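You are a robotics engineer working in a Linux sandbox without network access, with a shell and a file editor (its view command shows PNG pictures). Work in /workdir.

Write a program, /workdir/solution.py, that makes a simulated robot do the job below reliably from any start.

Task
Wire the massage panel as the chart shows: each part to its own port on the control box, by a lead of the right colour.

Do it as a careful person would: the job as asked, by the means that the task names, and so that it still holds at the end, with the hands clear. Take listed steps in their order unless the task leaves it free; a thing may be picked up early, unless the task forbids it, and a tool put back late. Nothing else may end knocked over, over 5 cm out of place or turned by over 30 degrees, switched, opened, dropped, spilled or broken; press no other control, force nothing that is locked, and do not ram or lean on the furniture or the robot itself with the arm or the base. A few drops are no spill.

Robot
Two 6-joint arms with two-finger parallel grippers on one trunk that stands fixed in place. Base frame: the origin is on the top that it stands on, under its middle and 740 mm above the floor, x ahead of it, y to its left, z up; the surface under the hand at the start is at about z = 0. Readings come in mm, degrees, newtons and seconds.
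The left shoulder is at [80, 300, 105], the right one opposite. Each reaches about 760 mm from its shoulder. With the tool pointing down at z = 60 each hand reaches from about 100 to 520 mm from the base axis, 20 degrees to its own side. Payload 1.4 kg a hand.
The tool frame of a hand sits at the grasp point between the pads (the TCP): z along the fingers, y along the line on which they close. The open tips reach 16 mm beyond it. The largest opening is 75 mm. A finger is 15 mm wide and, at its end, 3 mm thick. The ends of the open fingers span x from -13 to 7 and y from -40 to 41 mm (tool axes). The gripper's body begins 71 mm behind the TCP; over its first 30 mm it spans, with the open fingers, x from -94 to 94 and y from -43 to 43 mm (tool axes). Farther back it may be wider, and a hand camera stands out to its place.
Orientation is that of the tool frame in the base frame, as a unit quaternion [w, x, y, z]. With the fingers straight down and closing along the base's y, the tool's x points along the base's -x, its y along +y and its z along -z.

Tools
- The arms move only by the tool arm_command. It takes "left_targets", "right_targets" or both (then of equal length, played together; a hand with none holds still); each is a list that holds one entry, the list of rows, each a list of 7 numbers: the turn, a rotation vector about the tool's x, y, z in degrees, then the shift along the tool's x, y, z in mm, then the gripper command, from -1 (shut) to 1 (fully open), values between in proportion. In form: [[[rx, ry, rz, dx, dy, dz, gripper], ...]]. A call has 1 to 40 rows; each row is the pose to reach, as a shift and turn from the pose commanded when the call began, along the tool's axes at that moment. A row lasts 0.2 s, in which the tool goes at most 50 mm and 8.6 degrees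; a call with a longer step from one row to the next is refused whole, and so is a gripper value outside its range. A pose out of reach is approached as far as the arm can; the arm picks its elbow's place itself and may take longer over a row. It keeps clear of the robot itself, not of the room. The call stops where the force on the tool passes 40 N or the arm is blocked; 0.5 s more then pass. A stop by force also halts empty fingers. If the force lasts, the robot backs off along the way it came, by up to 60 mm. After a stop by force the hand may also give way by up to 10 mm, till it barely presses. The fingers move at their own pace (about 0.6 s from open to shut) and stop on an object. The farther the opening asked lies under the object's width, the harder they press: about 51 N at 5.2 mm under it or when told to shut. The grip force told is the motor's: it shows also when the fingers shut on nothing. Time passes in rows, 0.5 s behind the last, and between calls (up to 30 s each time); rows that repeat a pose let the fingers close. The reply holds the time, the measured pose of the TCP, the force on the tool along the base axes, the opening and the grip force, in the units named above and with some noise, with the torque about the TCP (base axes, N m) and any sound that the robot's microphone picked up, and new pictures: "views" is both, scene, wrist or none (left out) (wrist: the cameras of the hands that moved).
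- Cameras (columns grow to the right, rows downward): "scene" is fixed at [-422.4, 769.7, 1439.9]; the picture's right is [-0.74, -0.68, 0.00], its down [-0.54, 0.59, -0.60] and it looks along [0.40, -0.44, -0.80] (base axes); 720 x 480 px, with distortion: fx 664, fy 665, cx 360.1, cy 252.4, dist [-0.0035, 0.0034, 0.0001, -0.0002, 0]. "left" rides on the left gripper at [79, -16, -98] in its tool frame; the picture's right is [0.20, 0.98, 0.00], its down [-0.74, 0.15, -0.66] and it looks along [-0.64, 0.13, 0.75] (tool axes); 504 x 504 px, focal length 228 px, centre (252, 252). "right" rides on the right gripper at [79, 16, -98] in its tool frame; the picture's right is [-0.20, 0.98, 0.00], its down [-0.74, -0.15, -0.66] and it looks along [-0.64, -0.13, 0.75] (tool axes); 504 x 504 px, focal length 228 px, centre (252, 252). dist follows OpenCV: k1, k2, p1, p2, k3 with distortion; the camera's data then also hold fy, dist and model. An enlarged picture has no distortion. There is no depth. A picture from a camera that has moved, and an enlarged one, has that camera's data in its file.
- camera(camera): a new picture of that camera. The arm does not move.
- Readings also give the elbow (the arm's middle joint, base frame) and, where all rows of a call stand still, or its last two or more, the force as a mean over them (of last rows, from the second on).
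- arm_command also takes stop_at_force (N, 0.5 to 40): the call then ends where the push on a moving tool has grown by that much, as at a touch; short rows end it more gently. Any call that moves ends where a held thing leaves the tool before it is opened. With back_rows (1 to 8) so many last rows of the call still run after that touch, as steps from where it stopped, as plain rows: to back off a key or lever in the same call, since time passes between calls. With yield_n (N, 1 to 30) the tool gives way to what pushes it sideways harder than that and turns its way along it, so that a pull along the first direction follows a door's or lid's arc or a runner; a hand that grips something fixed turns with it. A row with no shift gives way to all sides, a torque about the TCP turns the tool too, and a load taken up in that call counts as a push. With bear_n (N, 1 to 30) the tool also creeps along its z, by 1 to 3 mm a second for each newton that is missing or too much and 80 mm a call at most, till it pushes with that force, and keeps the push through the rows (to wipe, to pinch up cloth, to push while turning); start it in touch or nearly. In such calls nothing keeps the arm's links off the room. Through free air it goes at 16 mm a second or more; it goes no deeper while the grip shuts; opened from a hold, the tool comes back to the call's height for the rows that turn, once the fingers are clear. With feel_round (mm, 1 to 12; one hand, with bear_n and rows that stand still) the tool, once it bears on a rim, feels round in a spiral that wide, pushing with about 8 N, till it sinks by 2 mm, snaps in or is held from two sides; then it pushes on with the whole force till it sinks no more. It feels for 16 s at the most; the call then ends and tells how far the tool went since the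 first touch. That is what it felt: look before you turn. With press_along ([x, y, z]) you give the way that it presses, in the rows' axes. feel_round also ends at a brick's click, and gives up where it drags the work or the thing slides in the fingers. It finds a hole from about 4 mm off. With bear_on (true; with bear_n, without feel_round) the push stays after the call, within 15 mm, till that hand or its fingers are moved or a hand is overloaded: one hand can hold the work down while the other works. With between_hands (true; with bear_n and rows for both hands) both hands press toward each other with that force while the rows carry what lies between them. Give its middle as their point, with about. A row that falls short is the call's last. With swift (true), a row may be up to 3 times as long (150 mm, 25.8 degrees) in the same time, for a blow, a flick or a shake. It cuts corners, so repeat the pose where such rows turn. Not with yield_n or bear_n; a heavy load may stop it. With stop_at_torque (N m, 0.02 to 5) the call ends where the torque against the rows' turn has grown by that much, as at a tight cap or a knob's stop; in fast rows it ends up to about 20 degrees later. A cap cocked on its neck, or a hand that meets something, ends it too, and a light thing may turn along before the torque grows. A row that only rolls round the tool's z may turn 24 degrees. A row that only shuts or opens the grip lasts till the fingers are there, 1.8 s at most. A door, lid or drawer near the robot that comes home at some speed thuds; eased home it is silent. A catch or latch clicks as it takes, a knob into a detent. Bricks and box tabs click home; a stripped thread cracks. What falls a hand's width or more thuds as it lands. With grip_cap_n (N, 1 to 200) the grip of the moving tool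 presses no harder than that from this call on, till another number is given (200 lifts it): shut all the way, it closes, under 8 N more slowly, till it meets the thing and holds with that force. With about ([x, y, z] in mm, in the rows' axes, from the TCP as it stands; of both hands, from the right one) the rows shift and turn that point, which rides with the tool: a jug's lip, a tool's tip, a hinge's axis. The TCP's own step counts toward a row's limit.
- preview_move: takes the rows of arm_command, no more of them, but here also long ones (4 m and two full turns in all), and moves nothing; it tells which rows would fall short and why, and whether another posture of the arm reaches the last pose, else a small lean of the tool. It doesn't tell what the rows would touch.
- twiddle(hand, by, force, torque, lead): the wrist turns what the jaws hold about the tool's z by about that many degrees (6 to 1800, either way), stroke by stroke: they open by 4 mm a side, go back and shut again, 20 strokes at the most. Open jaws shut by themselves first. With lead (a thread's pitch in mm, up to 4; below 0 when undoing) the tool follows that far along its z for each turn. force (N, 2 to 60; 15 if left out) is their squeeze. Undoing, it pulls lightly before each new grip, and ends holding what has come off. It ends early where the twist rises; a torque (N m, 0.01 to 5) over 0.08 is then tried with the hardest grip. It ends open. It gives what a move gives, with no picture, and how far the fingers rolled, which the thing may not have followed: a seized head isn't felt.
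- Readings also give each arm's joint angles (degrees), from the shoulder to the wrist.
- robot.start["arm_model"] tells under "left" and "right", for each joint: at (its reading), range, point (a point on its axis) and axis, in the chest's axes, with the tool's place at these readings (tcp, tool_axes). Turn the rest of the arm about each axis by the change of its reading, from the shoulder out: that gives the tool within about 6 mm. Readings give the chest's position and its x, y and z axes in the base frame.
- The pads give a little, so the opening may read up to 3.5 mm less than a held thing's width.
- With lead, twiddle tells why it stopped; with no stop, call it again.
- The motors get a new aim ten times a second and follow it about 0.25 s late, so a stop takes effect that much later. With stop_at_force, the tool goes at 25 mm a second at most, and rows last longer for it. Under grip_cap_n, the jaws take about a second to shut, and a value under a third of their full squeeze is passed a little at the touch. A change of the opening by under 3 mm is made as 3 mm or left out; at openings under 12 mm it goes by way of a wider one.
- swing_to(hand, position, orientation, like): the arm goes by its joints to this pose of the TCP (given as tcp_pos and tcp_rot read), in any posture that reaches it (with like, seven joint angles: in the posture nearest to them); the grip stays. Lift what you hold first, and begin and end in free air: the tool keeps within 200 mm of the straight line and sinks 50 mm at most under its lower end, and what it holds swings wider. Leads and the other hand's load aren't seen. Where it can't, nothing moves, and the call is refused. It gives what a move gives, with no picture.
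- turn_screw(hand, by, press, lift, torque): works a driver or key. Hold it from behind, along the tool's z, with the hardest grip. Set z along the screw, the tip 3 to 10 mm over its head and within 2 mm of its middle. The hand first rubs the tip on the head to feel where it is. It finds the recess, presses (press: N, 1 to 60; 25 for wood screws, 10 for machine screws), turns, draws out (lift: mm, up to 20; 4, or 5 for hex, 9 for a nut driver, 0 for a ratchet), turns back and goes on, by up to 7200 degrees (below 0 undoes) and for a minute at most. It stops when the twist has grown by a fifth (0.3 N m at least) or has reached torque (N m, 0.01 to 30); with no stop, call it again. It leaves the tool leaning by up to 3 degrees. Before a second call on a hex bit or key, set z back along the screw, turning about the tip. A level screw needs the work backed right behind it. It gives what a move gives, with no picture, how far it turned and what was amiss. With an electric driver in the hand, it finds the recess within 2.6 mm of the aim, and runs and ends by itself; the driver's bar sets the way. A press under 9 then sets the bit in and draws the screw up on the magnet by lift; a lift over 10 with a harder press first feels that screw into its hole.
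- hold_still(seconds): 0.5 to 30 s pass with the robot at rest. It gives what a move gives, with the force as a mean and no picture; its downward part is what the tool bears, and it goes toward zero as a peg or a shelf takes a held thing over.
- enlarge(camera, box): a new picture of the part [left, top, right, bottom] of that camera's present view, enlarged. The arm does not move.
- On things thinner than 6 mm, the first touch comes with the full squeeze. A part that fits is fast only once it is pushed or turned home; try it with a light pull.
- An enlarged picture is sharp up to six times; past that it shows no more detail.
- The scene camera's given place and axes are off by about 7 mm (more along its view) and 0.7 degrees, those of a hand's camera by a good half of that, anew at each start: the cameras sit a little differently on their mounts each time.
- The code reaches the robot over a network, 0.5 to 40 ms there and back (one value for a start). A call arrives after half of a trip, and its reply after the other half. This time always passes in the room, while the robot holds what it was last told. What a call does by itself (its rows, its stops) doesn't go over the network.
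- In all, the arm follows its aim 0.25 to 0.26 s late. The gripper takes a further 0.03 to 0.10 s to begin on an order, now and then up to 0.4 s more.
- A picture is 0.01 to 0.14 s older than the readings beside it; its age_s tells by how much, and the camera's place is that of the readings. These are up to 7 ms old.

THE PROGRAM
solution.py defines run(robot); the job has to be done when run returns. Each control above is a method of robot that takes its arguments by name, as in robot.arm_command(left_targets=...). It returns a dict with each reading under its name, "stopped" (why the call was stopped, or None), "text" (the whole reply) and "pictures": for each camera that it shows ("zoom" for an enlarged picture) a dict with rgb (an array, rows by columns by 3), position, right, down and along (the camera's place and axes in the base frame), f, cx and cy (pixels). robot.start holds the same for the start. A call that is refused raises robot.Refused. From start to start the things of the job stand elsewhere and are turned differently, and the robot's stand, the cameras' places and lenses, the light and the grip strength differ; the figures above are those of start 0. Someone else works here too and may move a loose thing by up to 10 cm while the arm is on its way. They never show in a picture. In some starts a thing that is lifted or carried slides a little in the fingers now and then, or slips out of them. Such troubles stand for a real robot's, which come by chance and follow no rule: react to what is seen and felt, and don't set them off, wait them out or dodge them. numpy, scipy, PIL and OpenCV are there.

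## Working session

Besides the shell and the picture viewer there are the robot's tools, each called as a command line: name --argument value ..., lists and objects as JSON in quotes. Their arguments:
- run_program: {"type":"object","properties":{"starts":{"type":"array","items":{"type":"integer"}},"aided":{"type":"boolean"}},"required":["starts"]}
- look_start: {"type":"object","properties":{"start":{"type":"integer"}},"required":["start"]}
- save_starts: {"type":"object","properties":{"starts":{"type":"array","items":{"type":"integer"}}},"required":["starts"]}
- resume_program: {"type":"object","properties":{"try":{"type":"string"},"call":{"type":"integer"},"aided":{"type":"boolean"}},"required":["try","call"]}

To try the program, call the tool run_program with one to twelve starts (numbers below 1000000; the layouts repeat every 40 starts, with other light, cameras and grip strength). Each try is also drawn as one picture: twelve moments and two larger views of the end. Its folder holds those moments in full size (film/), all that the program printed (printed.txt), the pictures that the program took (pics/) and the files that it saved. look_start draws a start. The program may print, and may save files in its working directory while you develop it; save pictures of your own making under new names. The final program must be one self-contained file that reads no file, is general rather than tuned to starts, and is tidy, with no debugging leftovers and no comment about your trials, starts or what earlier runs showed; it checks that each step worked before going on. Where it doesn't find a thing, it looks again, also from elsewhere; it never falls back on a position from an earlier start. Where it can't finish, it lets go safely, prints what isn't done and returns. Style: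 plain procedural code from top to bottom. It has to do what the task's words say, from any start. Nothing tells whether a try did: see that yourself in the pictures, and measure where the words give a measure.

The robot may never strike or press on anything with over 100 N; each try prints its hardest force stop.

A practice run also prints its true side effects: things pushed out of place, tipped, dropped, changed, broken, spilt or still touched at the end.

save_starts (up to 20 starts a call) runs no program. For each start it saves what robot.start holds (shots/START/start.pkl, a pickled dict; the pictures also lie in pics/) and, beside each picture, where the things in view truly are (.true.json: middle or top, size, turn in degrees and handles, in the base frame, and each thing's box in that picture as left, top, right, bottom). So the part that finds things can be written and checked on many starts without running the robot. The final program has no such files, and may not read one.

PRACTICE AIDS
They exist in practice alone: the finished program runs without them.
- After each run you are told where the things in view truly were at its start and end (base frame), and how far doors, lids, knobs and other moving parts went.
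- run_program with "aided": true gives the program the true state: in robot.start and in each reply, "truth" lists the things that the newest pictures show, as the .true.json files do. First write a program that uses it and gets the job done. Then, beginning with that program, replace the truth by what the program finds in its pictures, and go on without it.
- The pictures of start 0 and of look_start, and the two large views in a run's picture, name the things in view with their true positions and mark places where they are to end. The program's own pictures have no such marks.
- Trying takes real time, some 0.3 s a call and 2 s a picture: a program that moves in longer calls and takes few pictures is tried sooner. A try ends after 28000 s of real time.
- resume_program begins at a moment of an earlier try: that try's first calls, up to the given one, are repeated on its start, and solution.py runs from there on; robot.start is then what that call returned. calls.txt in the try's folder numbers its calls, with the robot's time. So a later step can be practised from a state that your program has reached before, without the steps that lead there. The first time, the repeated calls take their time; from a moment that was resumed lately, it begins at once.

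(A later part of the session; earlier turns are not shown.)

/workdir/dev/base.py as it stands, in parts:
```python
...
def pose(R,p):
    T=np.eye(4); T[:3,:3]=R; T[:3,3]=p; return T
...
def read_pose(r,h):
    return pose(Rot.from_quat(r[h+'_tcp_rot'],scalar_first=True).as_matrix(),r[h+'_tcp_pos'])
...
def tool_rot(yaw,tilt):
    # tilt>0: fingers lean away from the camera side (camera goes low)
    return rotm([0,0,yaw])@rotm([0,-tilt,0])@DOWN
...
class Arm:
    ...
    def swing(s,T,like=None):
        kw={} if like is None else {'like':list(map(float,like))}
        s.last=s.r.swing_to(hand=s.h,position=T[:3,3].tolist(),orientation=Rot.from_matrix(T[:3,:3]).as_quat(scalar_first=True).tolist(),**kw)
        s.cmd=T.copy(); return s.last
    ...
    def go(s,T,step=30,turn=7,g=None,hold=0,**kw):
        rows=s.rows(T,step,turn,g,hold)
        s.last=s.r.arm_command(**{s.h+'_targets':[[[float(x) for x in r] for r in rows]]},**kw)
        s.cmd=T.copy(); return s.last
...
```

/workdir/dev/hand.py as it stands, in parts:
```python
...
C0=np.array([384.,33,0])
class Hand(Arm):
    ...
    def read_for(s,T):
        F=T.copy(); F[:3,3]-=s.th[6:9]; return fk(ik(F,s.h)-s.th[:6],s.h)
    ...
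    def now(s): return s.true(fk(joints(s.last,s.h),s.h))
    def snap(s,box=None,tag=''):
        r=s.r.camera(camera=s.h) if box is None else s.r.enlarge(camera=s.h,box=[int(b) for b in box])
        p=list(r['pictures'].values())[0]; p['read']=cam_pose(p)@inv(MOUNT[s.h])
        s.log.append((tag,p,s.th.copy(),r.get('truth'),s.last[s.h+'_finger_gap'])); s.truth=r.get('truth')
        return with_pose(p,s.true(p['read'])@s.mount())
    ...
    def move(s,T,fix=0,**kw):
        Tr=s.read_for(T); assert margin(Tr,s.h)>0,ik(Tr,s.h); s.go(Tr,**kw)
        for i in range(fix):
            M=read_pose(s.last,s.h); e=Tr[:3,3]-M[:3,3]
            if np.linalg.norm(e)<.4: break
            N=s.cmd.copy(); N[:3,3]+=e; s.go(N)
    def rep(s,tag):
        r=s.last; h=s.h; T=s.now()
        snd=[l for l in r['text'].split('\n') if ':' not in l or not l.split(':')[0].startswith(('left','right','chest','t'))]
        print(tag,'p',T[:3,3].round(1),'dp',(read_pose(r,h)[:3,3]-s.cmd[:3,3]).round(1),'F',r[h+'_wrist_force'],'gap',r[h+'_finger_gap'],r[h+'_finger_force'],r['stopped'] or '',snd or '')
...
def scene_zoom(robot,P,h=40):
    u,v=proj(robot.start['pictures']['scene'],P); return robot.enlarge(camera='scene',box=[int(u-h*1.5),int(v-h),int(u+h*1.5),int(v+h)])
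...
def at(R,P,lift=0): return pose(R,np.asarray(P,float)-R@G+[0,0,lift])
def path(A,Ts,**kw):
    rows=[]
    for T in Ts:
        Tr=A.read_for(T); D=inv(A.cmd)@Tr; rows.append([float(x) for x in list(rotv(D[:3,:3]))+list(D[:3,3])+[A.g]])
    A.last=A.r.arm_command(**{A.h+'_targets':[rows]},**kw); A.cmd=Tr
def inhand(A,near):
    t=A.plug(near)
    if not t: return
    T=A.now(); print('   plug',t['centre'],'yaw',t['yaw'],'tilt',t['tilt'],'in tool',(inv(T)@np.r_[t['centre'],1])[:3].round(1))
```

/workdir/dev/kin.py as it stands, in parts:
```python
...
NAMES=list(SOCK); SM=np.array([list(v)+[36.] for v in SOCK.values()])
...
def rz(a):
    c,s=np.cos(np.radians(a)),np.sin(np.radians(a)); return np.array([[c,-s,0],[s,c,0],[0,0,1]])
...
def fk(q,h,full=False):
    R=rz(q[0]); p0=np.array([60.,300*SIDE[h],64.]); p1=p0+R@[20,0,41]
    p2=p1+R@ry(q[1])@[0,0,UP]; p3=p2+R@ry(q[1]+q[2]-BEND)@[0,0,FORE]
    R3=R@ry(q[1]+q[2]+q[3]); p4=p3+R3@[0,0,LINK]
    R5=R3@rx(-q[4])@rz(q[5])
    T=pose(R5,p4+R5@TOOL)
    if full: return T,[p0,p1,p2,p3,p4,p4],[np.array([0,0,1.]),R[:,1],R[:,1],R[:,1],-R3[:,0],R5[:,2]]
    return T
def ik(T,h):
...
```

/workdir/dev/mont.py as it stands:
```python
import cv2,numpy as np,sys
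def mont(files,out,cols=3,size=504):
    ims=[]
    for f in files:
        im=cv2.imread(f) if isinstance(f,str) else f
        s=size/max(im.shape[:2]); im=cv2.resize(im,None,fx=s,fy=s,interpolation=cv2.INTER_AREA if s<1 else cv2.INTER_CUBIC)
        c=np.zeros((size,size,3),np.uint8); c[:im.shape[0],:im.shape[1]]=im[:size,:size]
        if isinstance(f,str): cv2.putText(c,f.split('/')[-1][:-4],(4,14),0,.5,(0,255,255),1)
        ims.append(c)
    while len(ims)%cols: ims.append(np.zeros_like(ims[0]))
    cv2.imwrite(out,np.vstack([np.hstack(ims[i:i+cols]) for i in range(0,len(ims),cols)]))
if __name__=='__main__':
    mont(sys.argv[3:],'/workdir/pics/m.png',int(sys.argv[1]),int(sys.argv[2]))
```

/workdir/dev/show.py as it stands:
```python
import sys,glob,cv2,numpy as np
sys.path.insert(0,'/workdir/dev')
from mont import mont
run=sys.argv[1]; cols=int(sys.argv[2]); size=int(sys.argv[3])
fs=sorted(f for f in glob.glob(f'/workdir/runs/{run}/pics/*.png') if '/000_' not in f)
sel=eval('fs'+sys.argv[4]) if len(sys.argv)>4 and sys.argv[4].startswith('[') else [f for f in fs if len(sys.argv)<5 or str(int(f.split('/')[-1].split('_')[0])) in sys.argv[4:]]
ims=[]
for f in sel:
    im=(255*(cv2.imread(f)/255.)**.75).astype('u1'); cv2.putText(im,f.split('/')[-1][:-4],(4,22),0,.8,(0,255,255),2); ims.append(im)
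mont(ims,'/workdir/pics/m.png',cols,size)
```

View /workdir/pics/m.png

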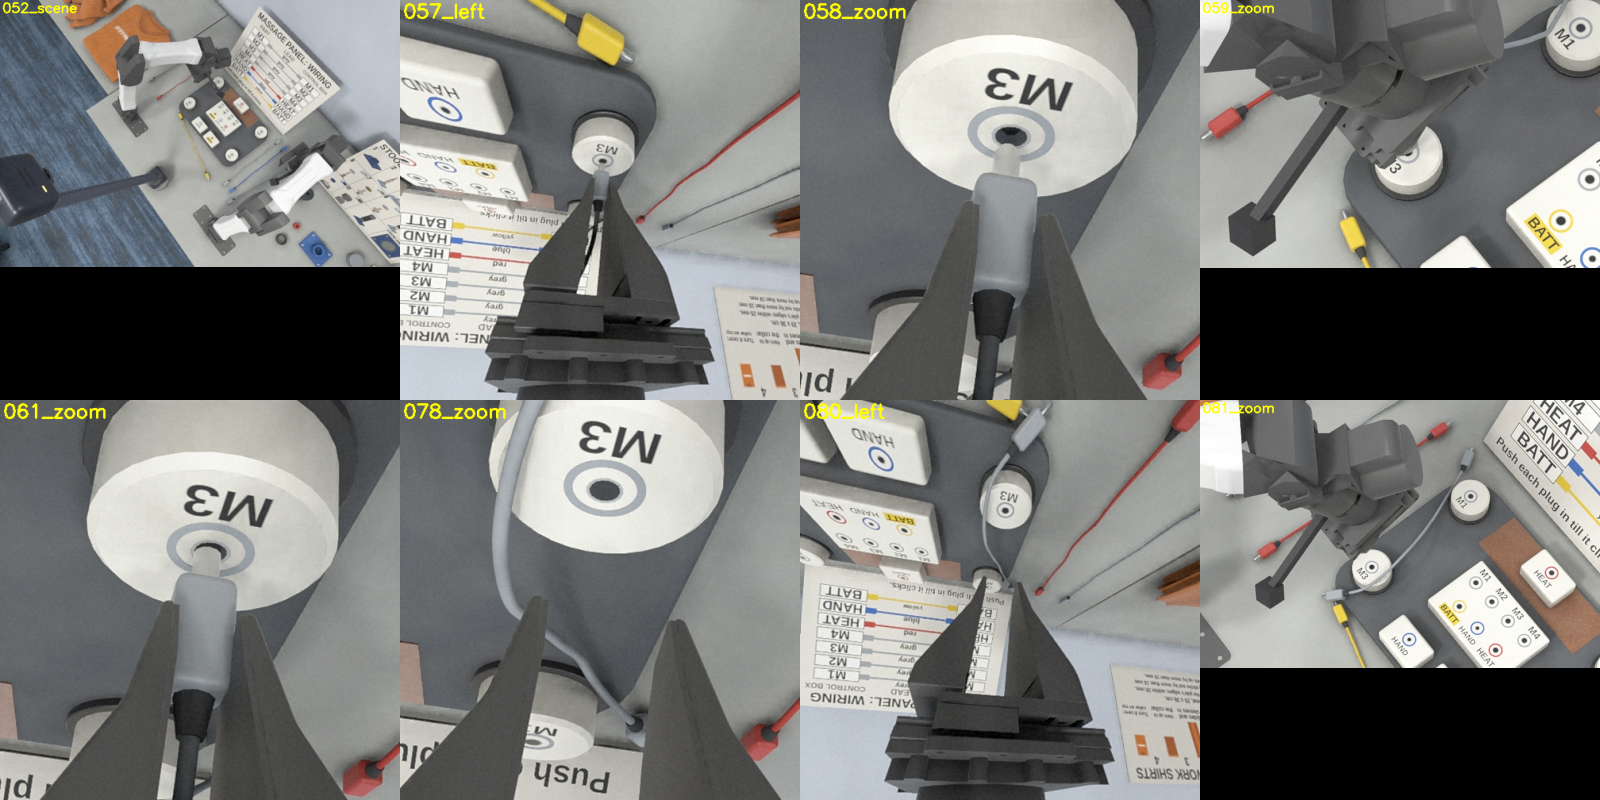

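```bash
cd /workdir; python3 - <<'E'
import cv2,numpy as np,glob
fs=sorted(glob.glob('runs/013_start14/pics/*zoom.png'))
ims=[cv2.resize(cv2.imread(f)[120:260,190:330],None,fx=2.8,fy=2.8,interpolation=cv2.INTER_CUBIC) for f in [fs[0],fs[2],fs[4],fs[5]]]
cv2.imwrite('pics/m.png',np.hstack(ims))
E
```

```text
(no output)
```

View /workdir/pics/m.png

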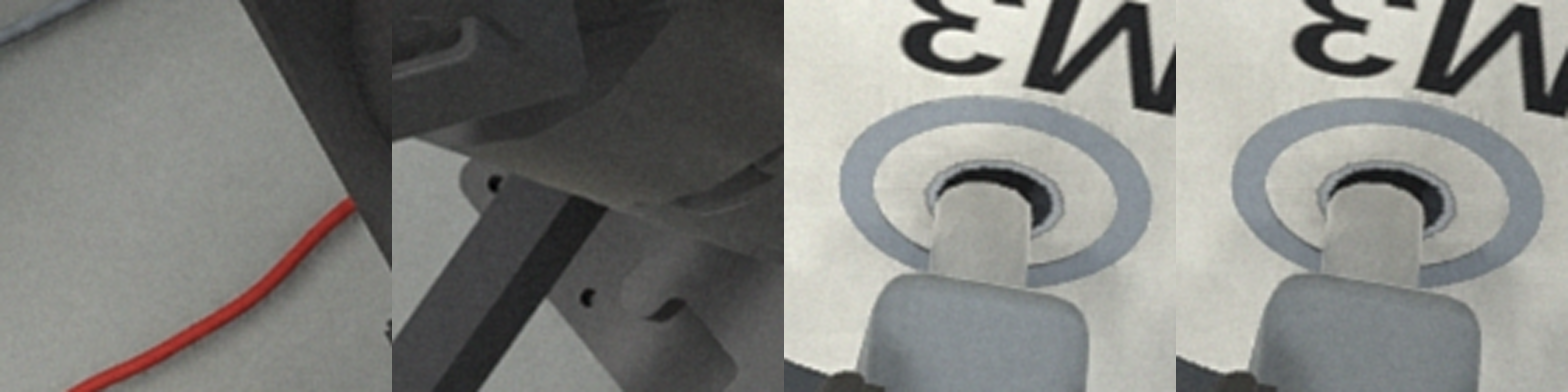

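```bash
cd /workdir; sed -n 44,52p runs/013_start14/calls.txt; cat >> dev/hand.py <<'E'
def still(A,n=2,**kw):
    A.last=A.r.arm_command(**{A.h+'_targets':[[[0,0,0,0,0,0,A.g]]*n]},**kw); A.cmd=read_pose(A.last,A.h)
E
cat > dev/e6.py <<'E'
def run(robot):
    A=Hand(robot,'left'); A.g=-1
    A.th,A.obs,A.tips=pickle.load(open('/workdir/dev/st14.pkl','rb'))
    robot.start['pictures'].update(robot.camera(camera='scene')['pictures'])
    d=np.array([np.sin(np.radians(24.5)),0,np.cos(np.radians(24.5))]); tipT=np.array([-2.6,0.,17.8])+21*d
    R=tool_rot(0,24.5); S=SM[NAMES.index('pM3')]+C0
    over=lambda z,dx=0,dy=0: pose(R,S+[dx,dy,z]-R@tipT)
    A.swing(A.read_for(over(30))); A.move(over(3),fix=2); A.rep('over')
    still(A,bear_n=28,feel_round=3,press_along=d.tolist()); A.rep('feel'); print('   tip',(A.now()@np.r_[tipT,1])[:3]-S)
    A.snap([189,160,315,286],'in'); inhand(A,S+[0,0,20])
    A.go(A.cmd,g=-.4,hold=1); A.rep('open'); A.snap([189,160,315,286],'in'); inhand(A,S+[0,0,20])
    A.move(over(40)); A.snap(None,'away'); inhand(A,S+[0,0,20])
    scene_zoom(robot,S+[50,0,20],70)
E
cd dev; cat base.py kin.py hand.py e6.py > ../solution.py
```

```text
44 34.4 s camera
45 35.6 s swing_to
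46 36.4 s arm_command
47 37.1 s arm_command
48 37.8 s arm_command
49 37.8 s camera
50 38.0 s enlarge
51 38.0 s enlarge
52 39.1 s arm_command
```

resume_program --try "runs/012_start14" --call 43 --aided true

```text
start 14: the program ran to its end; ended at 46 s after 11 calls; force stops 0; side effects: none; picture: runs/014_start14/film.png
truly, at the start (base frame, mm): grey lead middle [356.0, 253.0, 3.0]; grey plug middle [212.0, 253.0, 6.0], turned -90.0 degrees; grey plug middle [500.0, 253.0, 6.0], turned -90.0 degrees; grey lead middle [356.0, -187.0, 3.0]; grey plug middle [212.0, -187.0, 6.0], turned -90.0 degrees; grey plug middle [500.0, -187.0, 6.0], turned -90.0 degrees; grey lead middle [378.0, 373.0, 3.0]; grey plug middle [235.0, 387.0, 6.0], turned -95.0 degrees; grey plug middle [521.0, 359.0, 6.0], turned -95.0 degrees; grey lead middle [322.0, -277.0, 3.0]; grey plug middle [180.0, -254.0, 6.0], turned -99.0 degrees; grey plug middle [464.0, -301.0, 6.0], turned -99.0 degrees; red lead middle [356.0, 291.0, 3.0]; red plug middle [212.0, 291.0, 6.0], turned -90.0 degrees; red plug middle [500.0, 291.0, 6.0], turned -90.0 degrees; blue lead middle [356.0, -225.0, 3.0]
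truly, at the end (base frame, mm): grey lead middle [390.0, 182.0, 78.0]; grey plug middle [301.0, 178.0, 47.0], turned -90.0 degrees; grey plug middle [494.0, 229.0, 12.0], turned -104.0 degrees; grey lead middle [356.0, -187.0, 3.0]; grey plug middle [212.0, -187.0, 6.0], turned -90.0 degrees; grey plug middle [500.0, -187.0, 6.0], turned -90.0 degrees; grey lead middle [378.0, 373.0, 3.0]; grey plug middle [521.0, 359.0, 6.0], turned -95.0 degrees; grey lead middle [322.0, -277.0, 3.0]; grey plug middle [180.0, -254.0, 6.0], turned -99.0 degrees; grey plug middle [464.0, -301.0, 6.0], turned -99.0 degrees; red lead middle [356.0, 291.0, 3.0]; red plug middle [212.0, 291.0, 6.0], turned -90.0 degrees; red plug middle [500.0, 291.0, 6.0], turned -91.0 degrees; blue lead middle [356.0, -225.0, 3.0]; blue plug middle [210.0, -225.0, 6.0], turned -90.0 degrees
over p [294.1 178.1  74.9] dp [-0.9  0.3 -0.8] F [-0.4, -0.1, -1.2] gap 11.1 53.5  
feel p [292.8 178.7  62.3] dp [0. 0. 0.] F [-4.7, 0.9, 12.3] gap 11.1 52.7 stopped in row 2 (left hand): it sank and bears again, or is held from two sides; the commanded pose is now the measured one ['heard: snap', 'stopped in row 2 (left hand): it sank and bears again, or is held from two sides; the commanded pose is now the measured one']
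   tip [-0.55  0.74 -9.55]
   plug [301.0, 178.0, 47.0] yaw -90.0 tilt 1 in tool [-0.7 -0.7 17.3]
open p [291.6 178.1  60. ] dp [-1.5 -0.1 -2.4] F [0.5, 0.1, 0.7] gap 21.8 0.0  
   plug [301.0, 178.0, 47.0] yaw -90.0 tilt 1 in tool [-2.9 -0.1 15.8]
   plug [301.0, 178.0, 47.0] yaw -90.0 tilt 1 in tool [18.2  0.6 58.9]
```

```bash
cd /workdir; python3 dev/show.py 014_start14 4 420 "[-4:]"; sed -n 44,60p runs/014_start14/calls.txt
```

```text
44 34.4 s camera
45 35.6 s swing_to
46 36.4 s arm_command
47 37.1 s arm_command
48 43.5 s arm_command
49 43.5 s enlarge
50 44.6 s arm_command
51 44.6 s enlarge
52 45.6 s arm_command
53 45.6 s camera
54 45.6 s enlarge
```

View /workdir/pics/m.png

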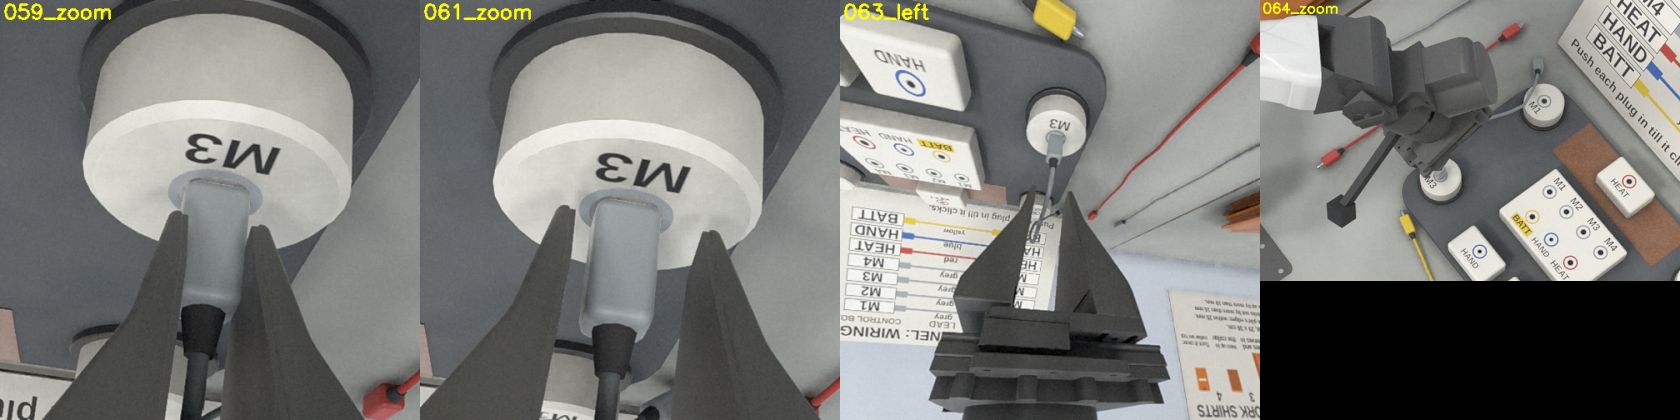

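View /workdir/runs/014_start14/film.png

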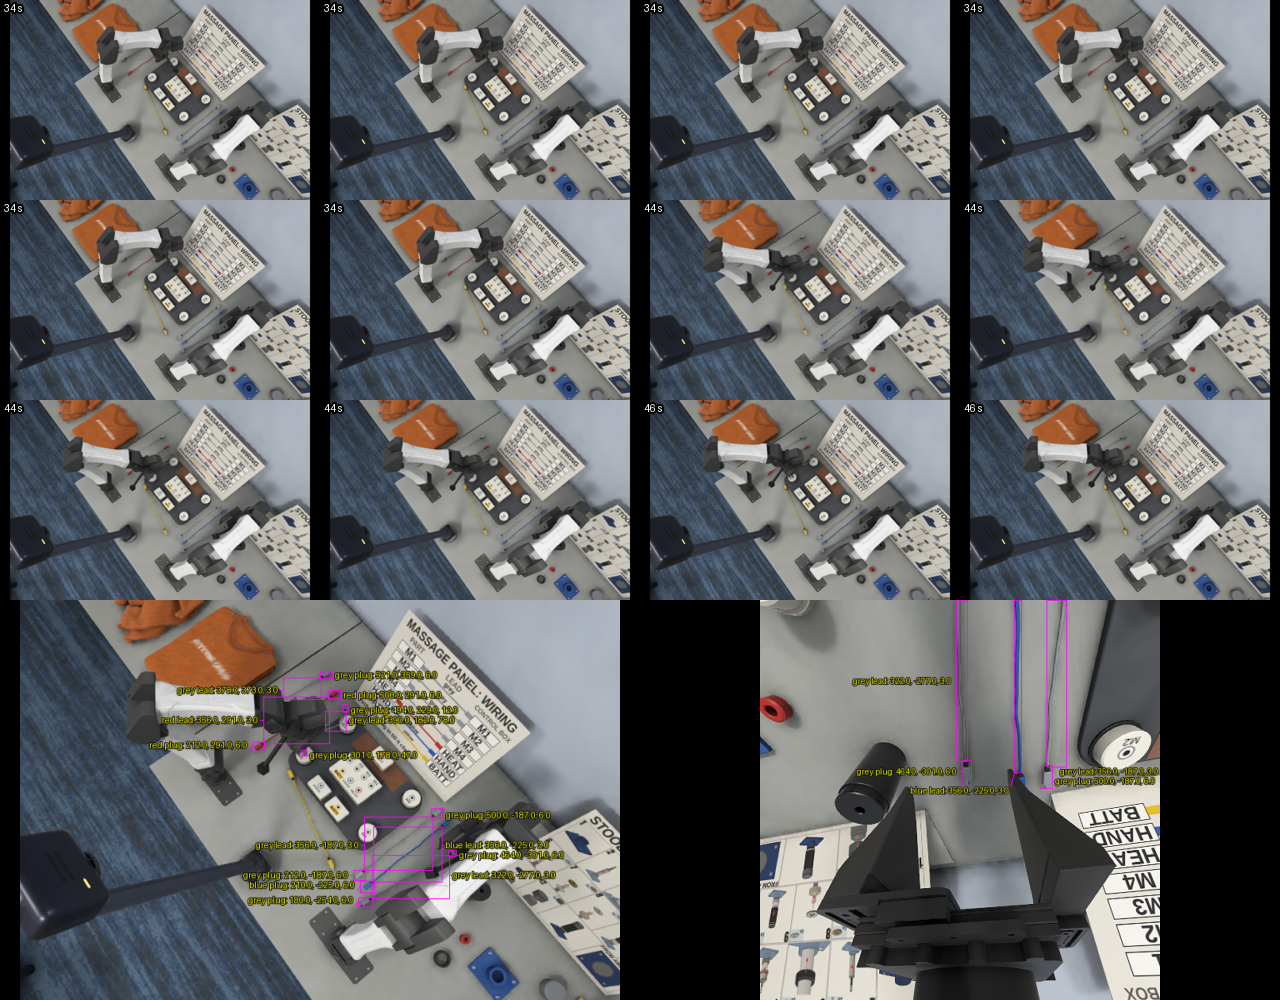

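```bash
cd /workdir; cat >> dev/hand.py <<'E'
KP=np.array([80,80,80,10,10,10.])
def jac(q,h,P):
    T,ps,ax=fk(q,h,True); return np.array([np.cross(a,P-p) for p,a in zip(ps,ax)]).T/1000
def pushed(A,T,P,F):
    # command that holds the tool at T while it pushes with F at the point P
    q=ik(T,A.h); return fk(q+np.degrees(jac(q,A.h,P).T@F/KP),A.h)
E
cat > dev/e7.py <<'E'
def run(robot):
    A=Hand(robot,'left'); A.g=-1
    A.th,A.obs,A.tips=pickle.load(open('/workdir/dev/st14.pkl','rb'))
    L=27.; R=tool_rot(0,54); f=rz(0)@[-1,0,0]
    tip=np.array([225,130,0.]); rec=[]
    def arc(phi,L,N=0,fl=0):
        T=at(R,tip-f*L*np.cos(np.radians(phi))+[0,0,L*np.sin(np.radians(phi))])
        return pushed(A,T,tip,f*fl+[0,0,-N])
    def note(tag):
        A.rep(tag); rec.append((A.cmd.copy(),dict(A.last))); A.snap([189,160,315,286],tag); inhand(A,tip); print('     phi by G',np.degrees(np.arctan2(*(lambda v:(v[2],-v@f))((A.now()@np.r_[G,1])[:3]-tip))).round(1))
    A.swing(A.read_for(arc(74,70))); A.move(arc(74,L+4),fix=1); note('near')
    A.move(arc(74,L,10,2),step=3); note('press')
    for a,b in ((74,80),(80,90),(90,100),(100,110),(110,119)):
        path(A,[arc(p,L,10,3.5+10/np.tan(np.radians(p))) for p in np.linspace(a,b,4)[1:]]); note('arc%d'%b)
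    A.move(arc(110,60)); note('up')
    pickle.dump((A.log,rec),open('log.pkl','wb'))
E
cd dev; cat base.py kin.py hand.py e7.py > ../solution.py
```

```text
(no output)
```

resume_program --try "runs/010_start14" --call 27 --aided true

```text
start 14: the program ran to its end; ended at 36 s after 18 calls; force stops 0; side effects: lead motor a a is still touched; picture: runs/015_start14/film.png
truly, at the start (base frame, mm): grey lead middle [356.0, 253.0, 3.0]; grey plug middle [212.0, 253.0, 6.0], turned -90.0 degrees; grey plug middle [500.0, 253.0, 6.0], turned -90.0 degrees; grey lead middle [356.0, -187.0, 3.0]; grey plug middle [212.0, -187.0, 6.0], turned -90.0 degrees; grey plug middle [500.0, -187.0, 6.0], turned -90.0 degrees; grey lead middle [378.0, 373.0, 3.0]; grey plug middle [235.0, 387.0, 6.0], turned -95.0 degrees; grey plug middle [521.0, 359.0, 6.0], turned -95.0 degrees; grey lead middle [322.0, -277.0, 3.0]; grey plug middle [180.0, -254.0, 6.0], turned -99.0 degrees; grey plug middle [464.0, -301.0, 6.0], turned -99.0 degrees; red lead middle [356.0, 291.0, 3.0]; red plug middle [212.0, 291.0, 6.0], turned -90.0 degrees; red plug middle [500.0, 291.0, 6.0], turned -90.0 degrees; blue lead middle [356.0, -225.0, 3.0]
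truly, at the end (base frame, mm): grey lead middle [317.0, 170.0, 61.0]; grey plug middle [205.0, 132.0, 60.0], turned -90.0 degrees; grey plug middle [437.0, 228.0, 9.0], turned -64.0 degrees; grey lead middle [356.0, -187.0, 3.0]; grey plug middle [212.0, -187.0, 6.0], turned -90.0 degrees; grey plug middle [500.0, -187.0, 6.0], turned -90.0 degrees; grey lead middle [378.0, 373.0, 3.0]; grey plug middle [235.0, 387.0, 6.0], turned -95.0 degrees; grey plug middle [521.0, 359.0, 6.0], turned -95.0 degrees; grey lead middle [322.0, -277.0, 3.0]; grey plug middle [180.0, -254.0, 6.0], turned -99.0 degrees; grey plug middle [464.0, -301.0, 6.0], turned -99.0 degrees; red lead middle [356.0, 291.0, 3.0]; red plug middle [212.0, 291.0, 6.0], turned -90.0 degrees; red plug middle [500.0, 291.0, 6.0], turned -90.0 degrees; blue lead middle [356.0, -225.0, 3.0]
near p [224.  130.1  35.2] dp [-1.  -0.4 -0. ] F [0.4, 0.4, 0.8] gap 11.5 11.3  
   plug [231.0, 131.0, 22.0] yaw -90.0 tilt 17 in tool [ 6.5  0.9 13.4]
     phi by G 74.8
press p [222.2 134.5  23. ] dp [ 25.  -15.6  20.9] F [3.7, -1.6, 12.9] gap 11.8 9.6  
   plug [232.0, 134.0, 19.0] yaw -89.0 tilt 27 in tool [-2.6 -0.7 10.3]
     phi by G 70.4
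arc80 p [213.2 135.5  17.6] dp [ 27.9 -17.   20.2] F [6.9, -1.4, 11.4] gap 11.5 9.9  
   plug [225.0, 135.0, 18.0] yaw -90.0 tilt 31 in tool [-7.7 -0.4  9. ]
     phi by G 104.2
arc90 p [209.3 136.6  17.7] dp [ 23.7 -14.   17. ] F [6.5, -1.3, 8.7] gap 11.5 10.0  
   plug [221.0, 136.0, 18.0] yaw -90.0 tilt 30 in tool [-7.5 -0.5  9. ]
     phi by G 119.7
arc100 p [205.2 137.1  18.2] dp [ 19.4 -11.6  14.4] F [4.5, -1.3, 7.7] gap 11.5 9.7  
   plug [217.0, 137.0, 18.0] yaw -90.0 tilt 30 in tool [-7.2 -0.1  9.4]
     phi by G 131.2
arc110 p [202.3 137.5  18.2] dp [16.  -9.5 12.3] F [0.4, -0.4, 11.9] gap 11.8 10.0  
   plug [214.0, 138.0, 18.0] yaw -90.0 tilt 31 in tool [-7.   0.5  9.4]
     phi by G 137.7
arc119 p [200.7 137.6  18.3] dp [13.2 -8.3 10.6] F [6.0, -0.3, 7.2] gap 11.5 9.9  
   plug [213.0, 138.0, 18.0] yaw -89.0 tilt 30 in tool [-7.2  0.4  9.9]
     phi by G 140.3
up p [195.1 130.1  61.1] dp [-0.4  0.1 -0.8] F [0.1, -0.6, -2.1] gap 11.5 10.1  
   plug [205.0, 132.0, 60.0] yaw -90.0 tilt 30 in tool [-5.   1.9  8.6]
     phi by G 110.5
```

```bash
cd /workdir; ls; ls dev runs; cat dev/base.py; cat dev/kin.py
```

```text
dev
pics
runs
shots
solution.py
start0
dev:
ba.py
base.py
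cal1.pkl
cal1.py
cal2.py
e1.py
e2.py
e3.py
e4.py
e5.py
e6.py
e7.py
hand.py
kin.py
mont.py
ps8.pkl
show.py
sil.py
st14.pkl
t1.py
t2.py
t3.py

runs:
002_start1
004_start0
005_start0
006_start5
007_start0
007_start1
007_start4
007_start8
008_start14
009_start14
010_start14
011_start14
012_start14
013_start14
014_start14
015_start14
import numpy as np, cv2, pickle
from scipy.spatial.transform import Rotation as Rot
np.set_printoptions(precision=2, suppress=True, linewidth=150)
def unit(v):
    v=np.asarray(v,float); return v/np.linalg.norm(v)
def rotm(v): return Rot.from_rotvec(np.asarray(v,float),degrees=True).as_matrix()
def rotv(R): return Rot.from_matrix(R).as_rotvec(degrees=True)
def pose(R,p):
    T=np.eye(4); T[:3,:3]=R; T[:3,3]=p; return T
def inv(T): return pose(T[:3,:3].T,-T[:3,:3].T@T[:3,3])
def read_pose(r,h):
    return pose(Rot.from_quat(r[h+'_tcp_rot'],scalar_first=True).as_matrix(),r[h+'_tcp_pos'])
DOWN=np.diag([-1.,1,-1])
def tool_rot(yaw,tilt):
    # tilt>0: fingers lean away from the camera side (camera goes low)
    return rotm([0,0,yaw])@rotm([0,-tilt,0])@DOWN
def proj(p,P):
    d=np.asarray(P,float)-p['position']
    z=d@p['along']
    return np.stack([p['cx']+p['f']*(d@p['right'])/z,p['cy']+p.get('fy',p['f'])*(d@p['down'])/z],-1)
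class Arm:
    def __init__(s,robot,h):
        s.r=robot; s.h=h; s.cmd=read_pose(robot.start,h); s.g=1.0; s.last=robot.start
    def swing(s,T,like=None):
        kw={} if like is None else {'like':list(map(float,like))}
        s.last=s.r.swing_to(hand=s.h,position=T[:3,3].tolist(),orientation=Rot.from_matrix(T[:3,:3]).as_quat(scalar_first=True).tolist(),**kw)
        s.cmd=T.copy(); return s.last
    def rows(s,T,step=30,turn=7,g=None,hold=0):
        D=inv(s.cmd)@T; v=rotv(D[:3,:3]); d=D[:3,3]
        n=max(1,int(np.ceil(max(np.linalg.norm(d)/step,np.linalg.norm(v)/turn))))
        if g is not None: s.g=g
        rows=[list(v*(i+1)/n)+list(d*(i+1)/n)+[s.g] for i in range(n)]
        return rows+[rows[-1]]*hold
    def go(s,T,step=30,turn=7,g=None,hold=0,**kw):
        rows=s.rows(T,step,turn,g,hold)
        s.last=s.r.arm_command(**{s.h+'_targets':[[[float(x) for x in r] for r in rows]]},**kw)
        s.cmd=T.copy(); return s.last
    def report(s,tag=''):
        r=s.last; M=read_pose(r,s.h); h=s.h
        print(tag,'t',r['t'],'pos',M[:3,3],'dp',M[:3,3]-s.cmd[:3,3],'dr',rotv(M[:3,:3]@s.cmd[:3,:3].T),'F',r[h+'_wrist_force'],'gap',r[h+'_finger_gap'],r[h+'_finger_force'],'q',r[h+'_joint angles'],r['stopped'])
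from scipy.optimize import least_squares
SIDE={'left':1,'right':-1}
SOCK={'pM1':(80,145),'pM2':(80,-145),'pM3':(-80,145),'pM4':(-80,-145),'pHEAT':(95,0),'pHAND':(-101,40),'pBATT':(-101,-40),
 'M1':(11,48),'M2':(11,16),'M3':(11,-16),'M4':(11,-48),'BATT':(-25,36),'HAND':(-25,0),'HEAT':(-25,-36)}
NAMES=list(SOCK); SM=np.array([list(v)+[36.] for v in SOCK.values()])
def rx(a):
    c,s=np.cos(np.radians(a)),np.sin(np.radians(a)); return np.array([[1,0,0],[0,c,-s],[0,s,c]])
def ry(a):
    c,s=np.cos(np.radians(a)),np.sin(np.radians(a)); return np.array([[c,0,s],[0,1,0],[-s,0,c]])
def rz(a):
    c,s=np.cos(np.radians(a)),np.sin(np.radians(a)); return np.array([[c,-s,0],[s,c,0],[0,0,1]])
UP,FORE,BEND,LINK,TOOL=264.0,252.3,13.77,74.0,np.array([44.,0,166.4])
def joints(r,h):
    a=r[h+'_joint angles']; s=SIDE[h]
    return np.array([-s*a[0],a[1],a[3],a[4],s*(a[5]-90),-s*a[6]])
def fk(q,h,full=False):
    R=rz(q[0]); p0=np.array([60.,300*SIDE[h],64.]); p1=p0+R@[20,0,41]
    p2=p1+R@ry(q[1])@[0,0,UP]; p3=p2+R@ry(q[1]+q[2]-BEND)@[0,0,FORE]
    R3=R@ry(q[1]+q[2]+q[3]); p4=p3+R3@[0,0,LINK]
    R5=R3@rx(-q[4])@rz(q[5])
    T=pose(R5,p4+R5@TOOL)
    if full: return T,[p0,p1,p2,p3,p4,p4],[np.array([0,0,1.]),R[:,1],R[:,1],R[:,1],-R3[:,0],R5[:,2]]
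    return T
def ik(T,h):
    W=T[:3,3]-T[:3,:3]@TOOL-[60,300*SIDE[h],105]
    q0=np.degrees(np.arctan2(W[1],W[0])); R=rz(-q0)@T[:3,:3]; z=R[:,2]
    pitch=np.degrees(np.arctan2(z[0],z[2]))%360; q4=np.degrees(np.arcsin(z[1]))
    Rr=rx(q4)@ry(-pitch)@R; q5=np.degrees(np.arctan2(Rr[1,0],Rr[0,0]))
    a=np.hypot(W[0],W[1])-20-LINK*np.sin(np.radians(pitch)); b=W[2]-LINK*np.cos(np.radians(pitch))
    c=(a*a+b*b-UP**2-FORE**2)/(2*UP*FORE)
    if abs(c)>1: return None
    e=np.arccos(c); q1=np.degrees(np.arctan2(a,b)-np.arctan2(FORE*np.sin(e),UP+FORE*np.cos(e)))
    q2=np.degrees(e)+BEND
    return np.array([q0,q1,q2,pitch-q1-q2,q4,q5])
QLO=np.array([-145,-88,25,-88,-88,-118.]); QHI=np.array([145,118,175,88,88,118.])
def margin(T,h):
    q=ik(T,h)
    return -99 if q is None else min((q-QLO).min(),(QHI-q).min())
def cam_pose(p):
    U,_,V=np.linalg.svd(np.stack([p['right'],p['down'],p['along']],1))
    return pose(U@V,p['position'])
def with_pose(p,C):
    q=dict(p); q['right'],q['down'],q['along'],q['position']=C[:3,0],C[:3,1],C[:3,2],C[:3,3]; return q
def warp(p,z,x0,x1,y0,y1,s):
    X,Y=np.meshgrid(np.arange(x0,x1,s),np.arange(y0,y1,s),indexing='ij')
    P=np.stack([X,Y,np.full_like(X,z)],-1)
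    uv=proj(p,P).astype('f4'); uv[(P-p['position'])@p['along']<1]=-9
    return cv2.remap(p['rgb'],uv[...,0],uv[...,1],cv2.INTER_CUBIC)
def det_sockets(p,C):
    s=.5; x0,y0=C[0]-150,C[1]-200
    im=warp(p,36.,x0,x0+300,y0,y0+400,s).astype('f4')
    r=np.hypot(*np.mgrid[-21:22,-21:22])*s
    t=cv2.GaussianBlur((1-(r<3)-.5*((r>6.5)&(r<8.5))).astype('f4'),(0,0),1.5)
    n=cv2.matchTemplate(im.min(2),t,cv2.TM_CCOEFF_NORMED)
    pk=np.argwhere((n==cv2.dilate(n,np.ones((15,15))))&(n>.6))
    out=[]; g=im.max(2)
    for i,j in pk+21:
        c=np.array([i,j],float)
        for k in range(4):
            P=cv2.getRectSubPix(g,(43,43),(c[1],c[0]))
            w=np.median(P[(r>4.5)&(r<5.7)]); W=np.clip(.8*w-P,0,None)*(r<5)
            if W.sum()<=0: break
            c+=(np.mgrid[-21:22,-21:22]*W).sum((1,2))/W.sum()
        if P[21,21]<.75*w: out.append([x0+c[0]*s,y0+c[1]*s,36])
    return np.array(out).reshape(-1,3)
def locate(p,C,far=35,sig=(3.,8.)):
    D=det_sockets(p,C); M=SM+C
    if len(D)<3: return None,0,0
    uv=proj(p,D); C0=cam_pose(p); best=None
    for d in D:
        for m in M:
            if np.linalg.norm(d-m)>far: continue
            Q=M+d-m
            E=np.linalg.norm(Q[:,None]-D[None],axis=2); sc=np.exp(-(E.min(1)/8)**2).sum()
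            if best is None or sc>best[0]: best=(sc,E)
    if best is None: return None,0,0
    E=best[1]; ok=E.min(1)<9; j=E.argmin(1); x=np.zeros(6)
    mk=lambda x: with_pose(p,pose(rotm(x[:3])@C0[:3,:3],C0[:3,3]+x[3:]))
    for th in (8,4,2.5):
        if ok.sum()<3: return None,0,0
        f=lambda x: np.r_[(proj(mk(x),M[ok])-uv[j[ok]]).ravel()/.2,x[:3]/sig[0],x[3:]/sig[1]]
        x=least_squares(f,x,loss='soft_l1').x
        E=np.linalg.norm(proj(mk(x),M)[:,None]-uv[None],axis=2); ok=E.min(1)<th; j=E.argmin(1)
    return cam_pose(mk(x)),ok.sum(),E.min(1)[ok].max() if ok.any() else 9
```

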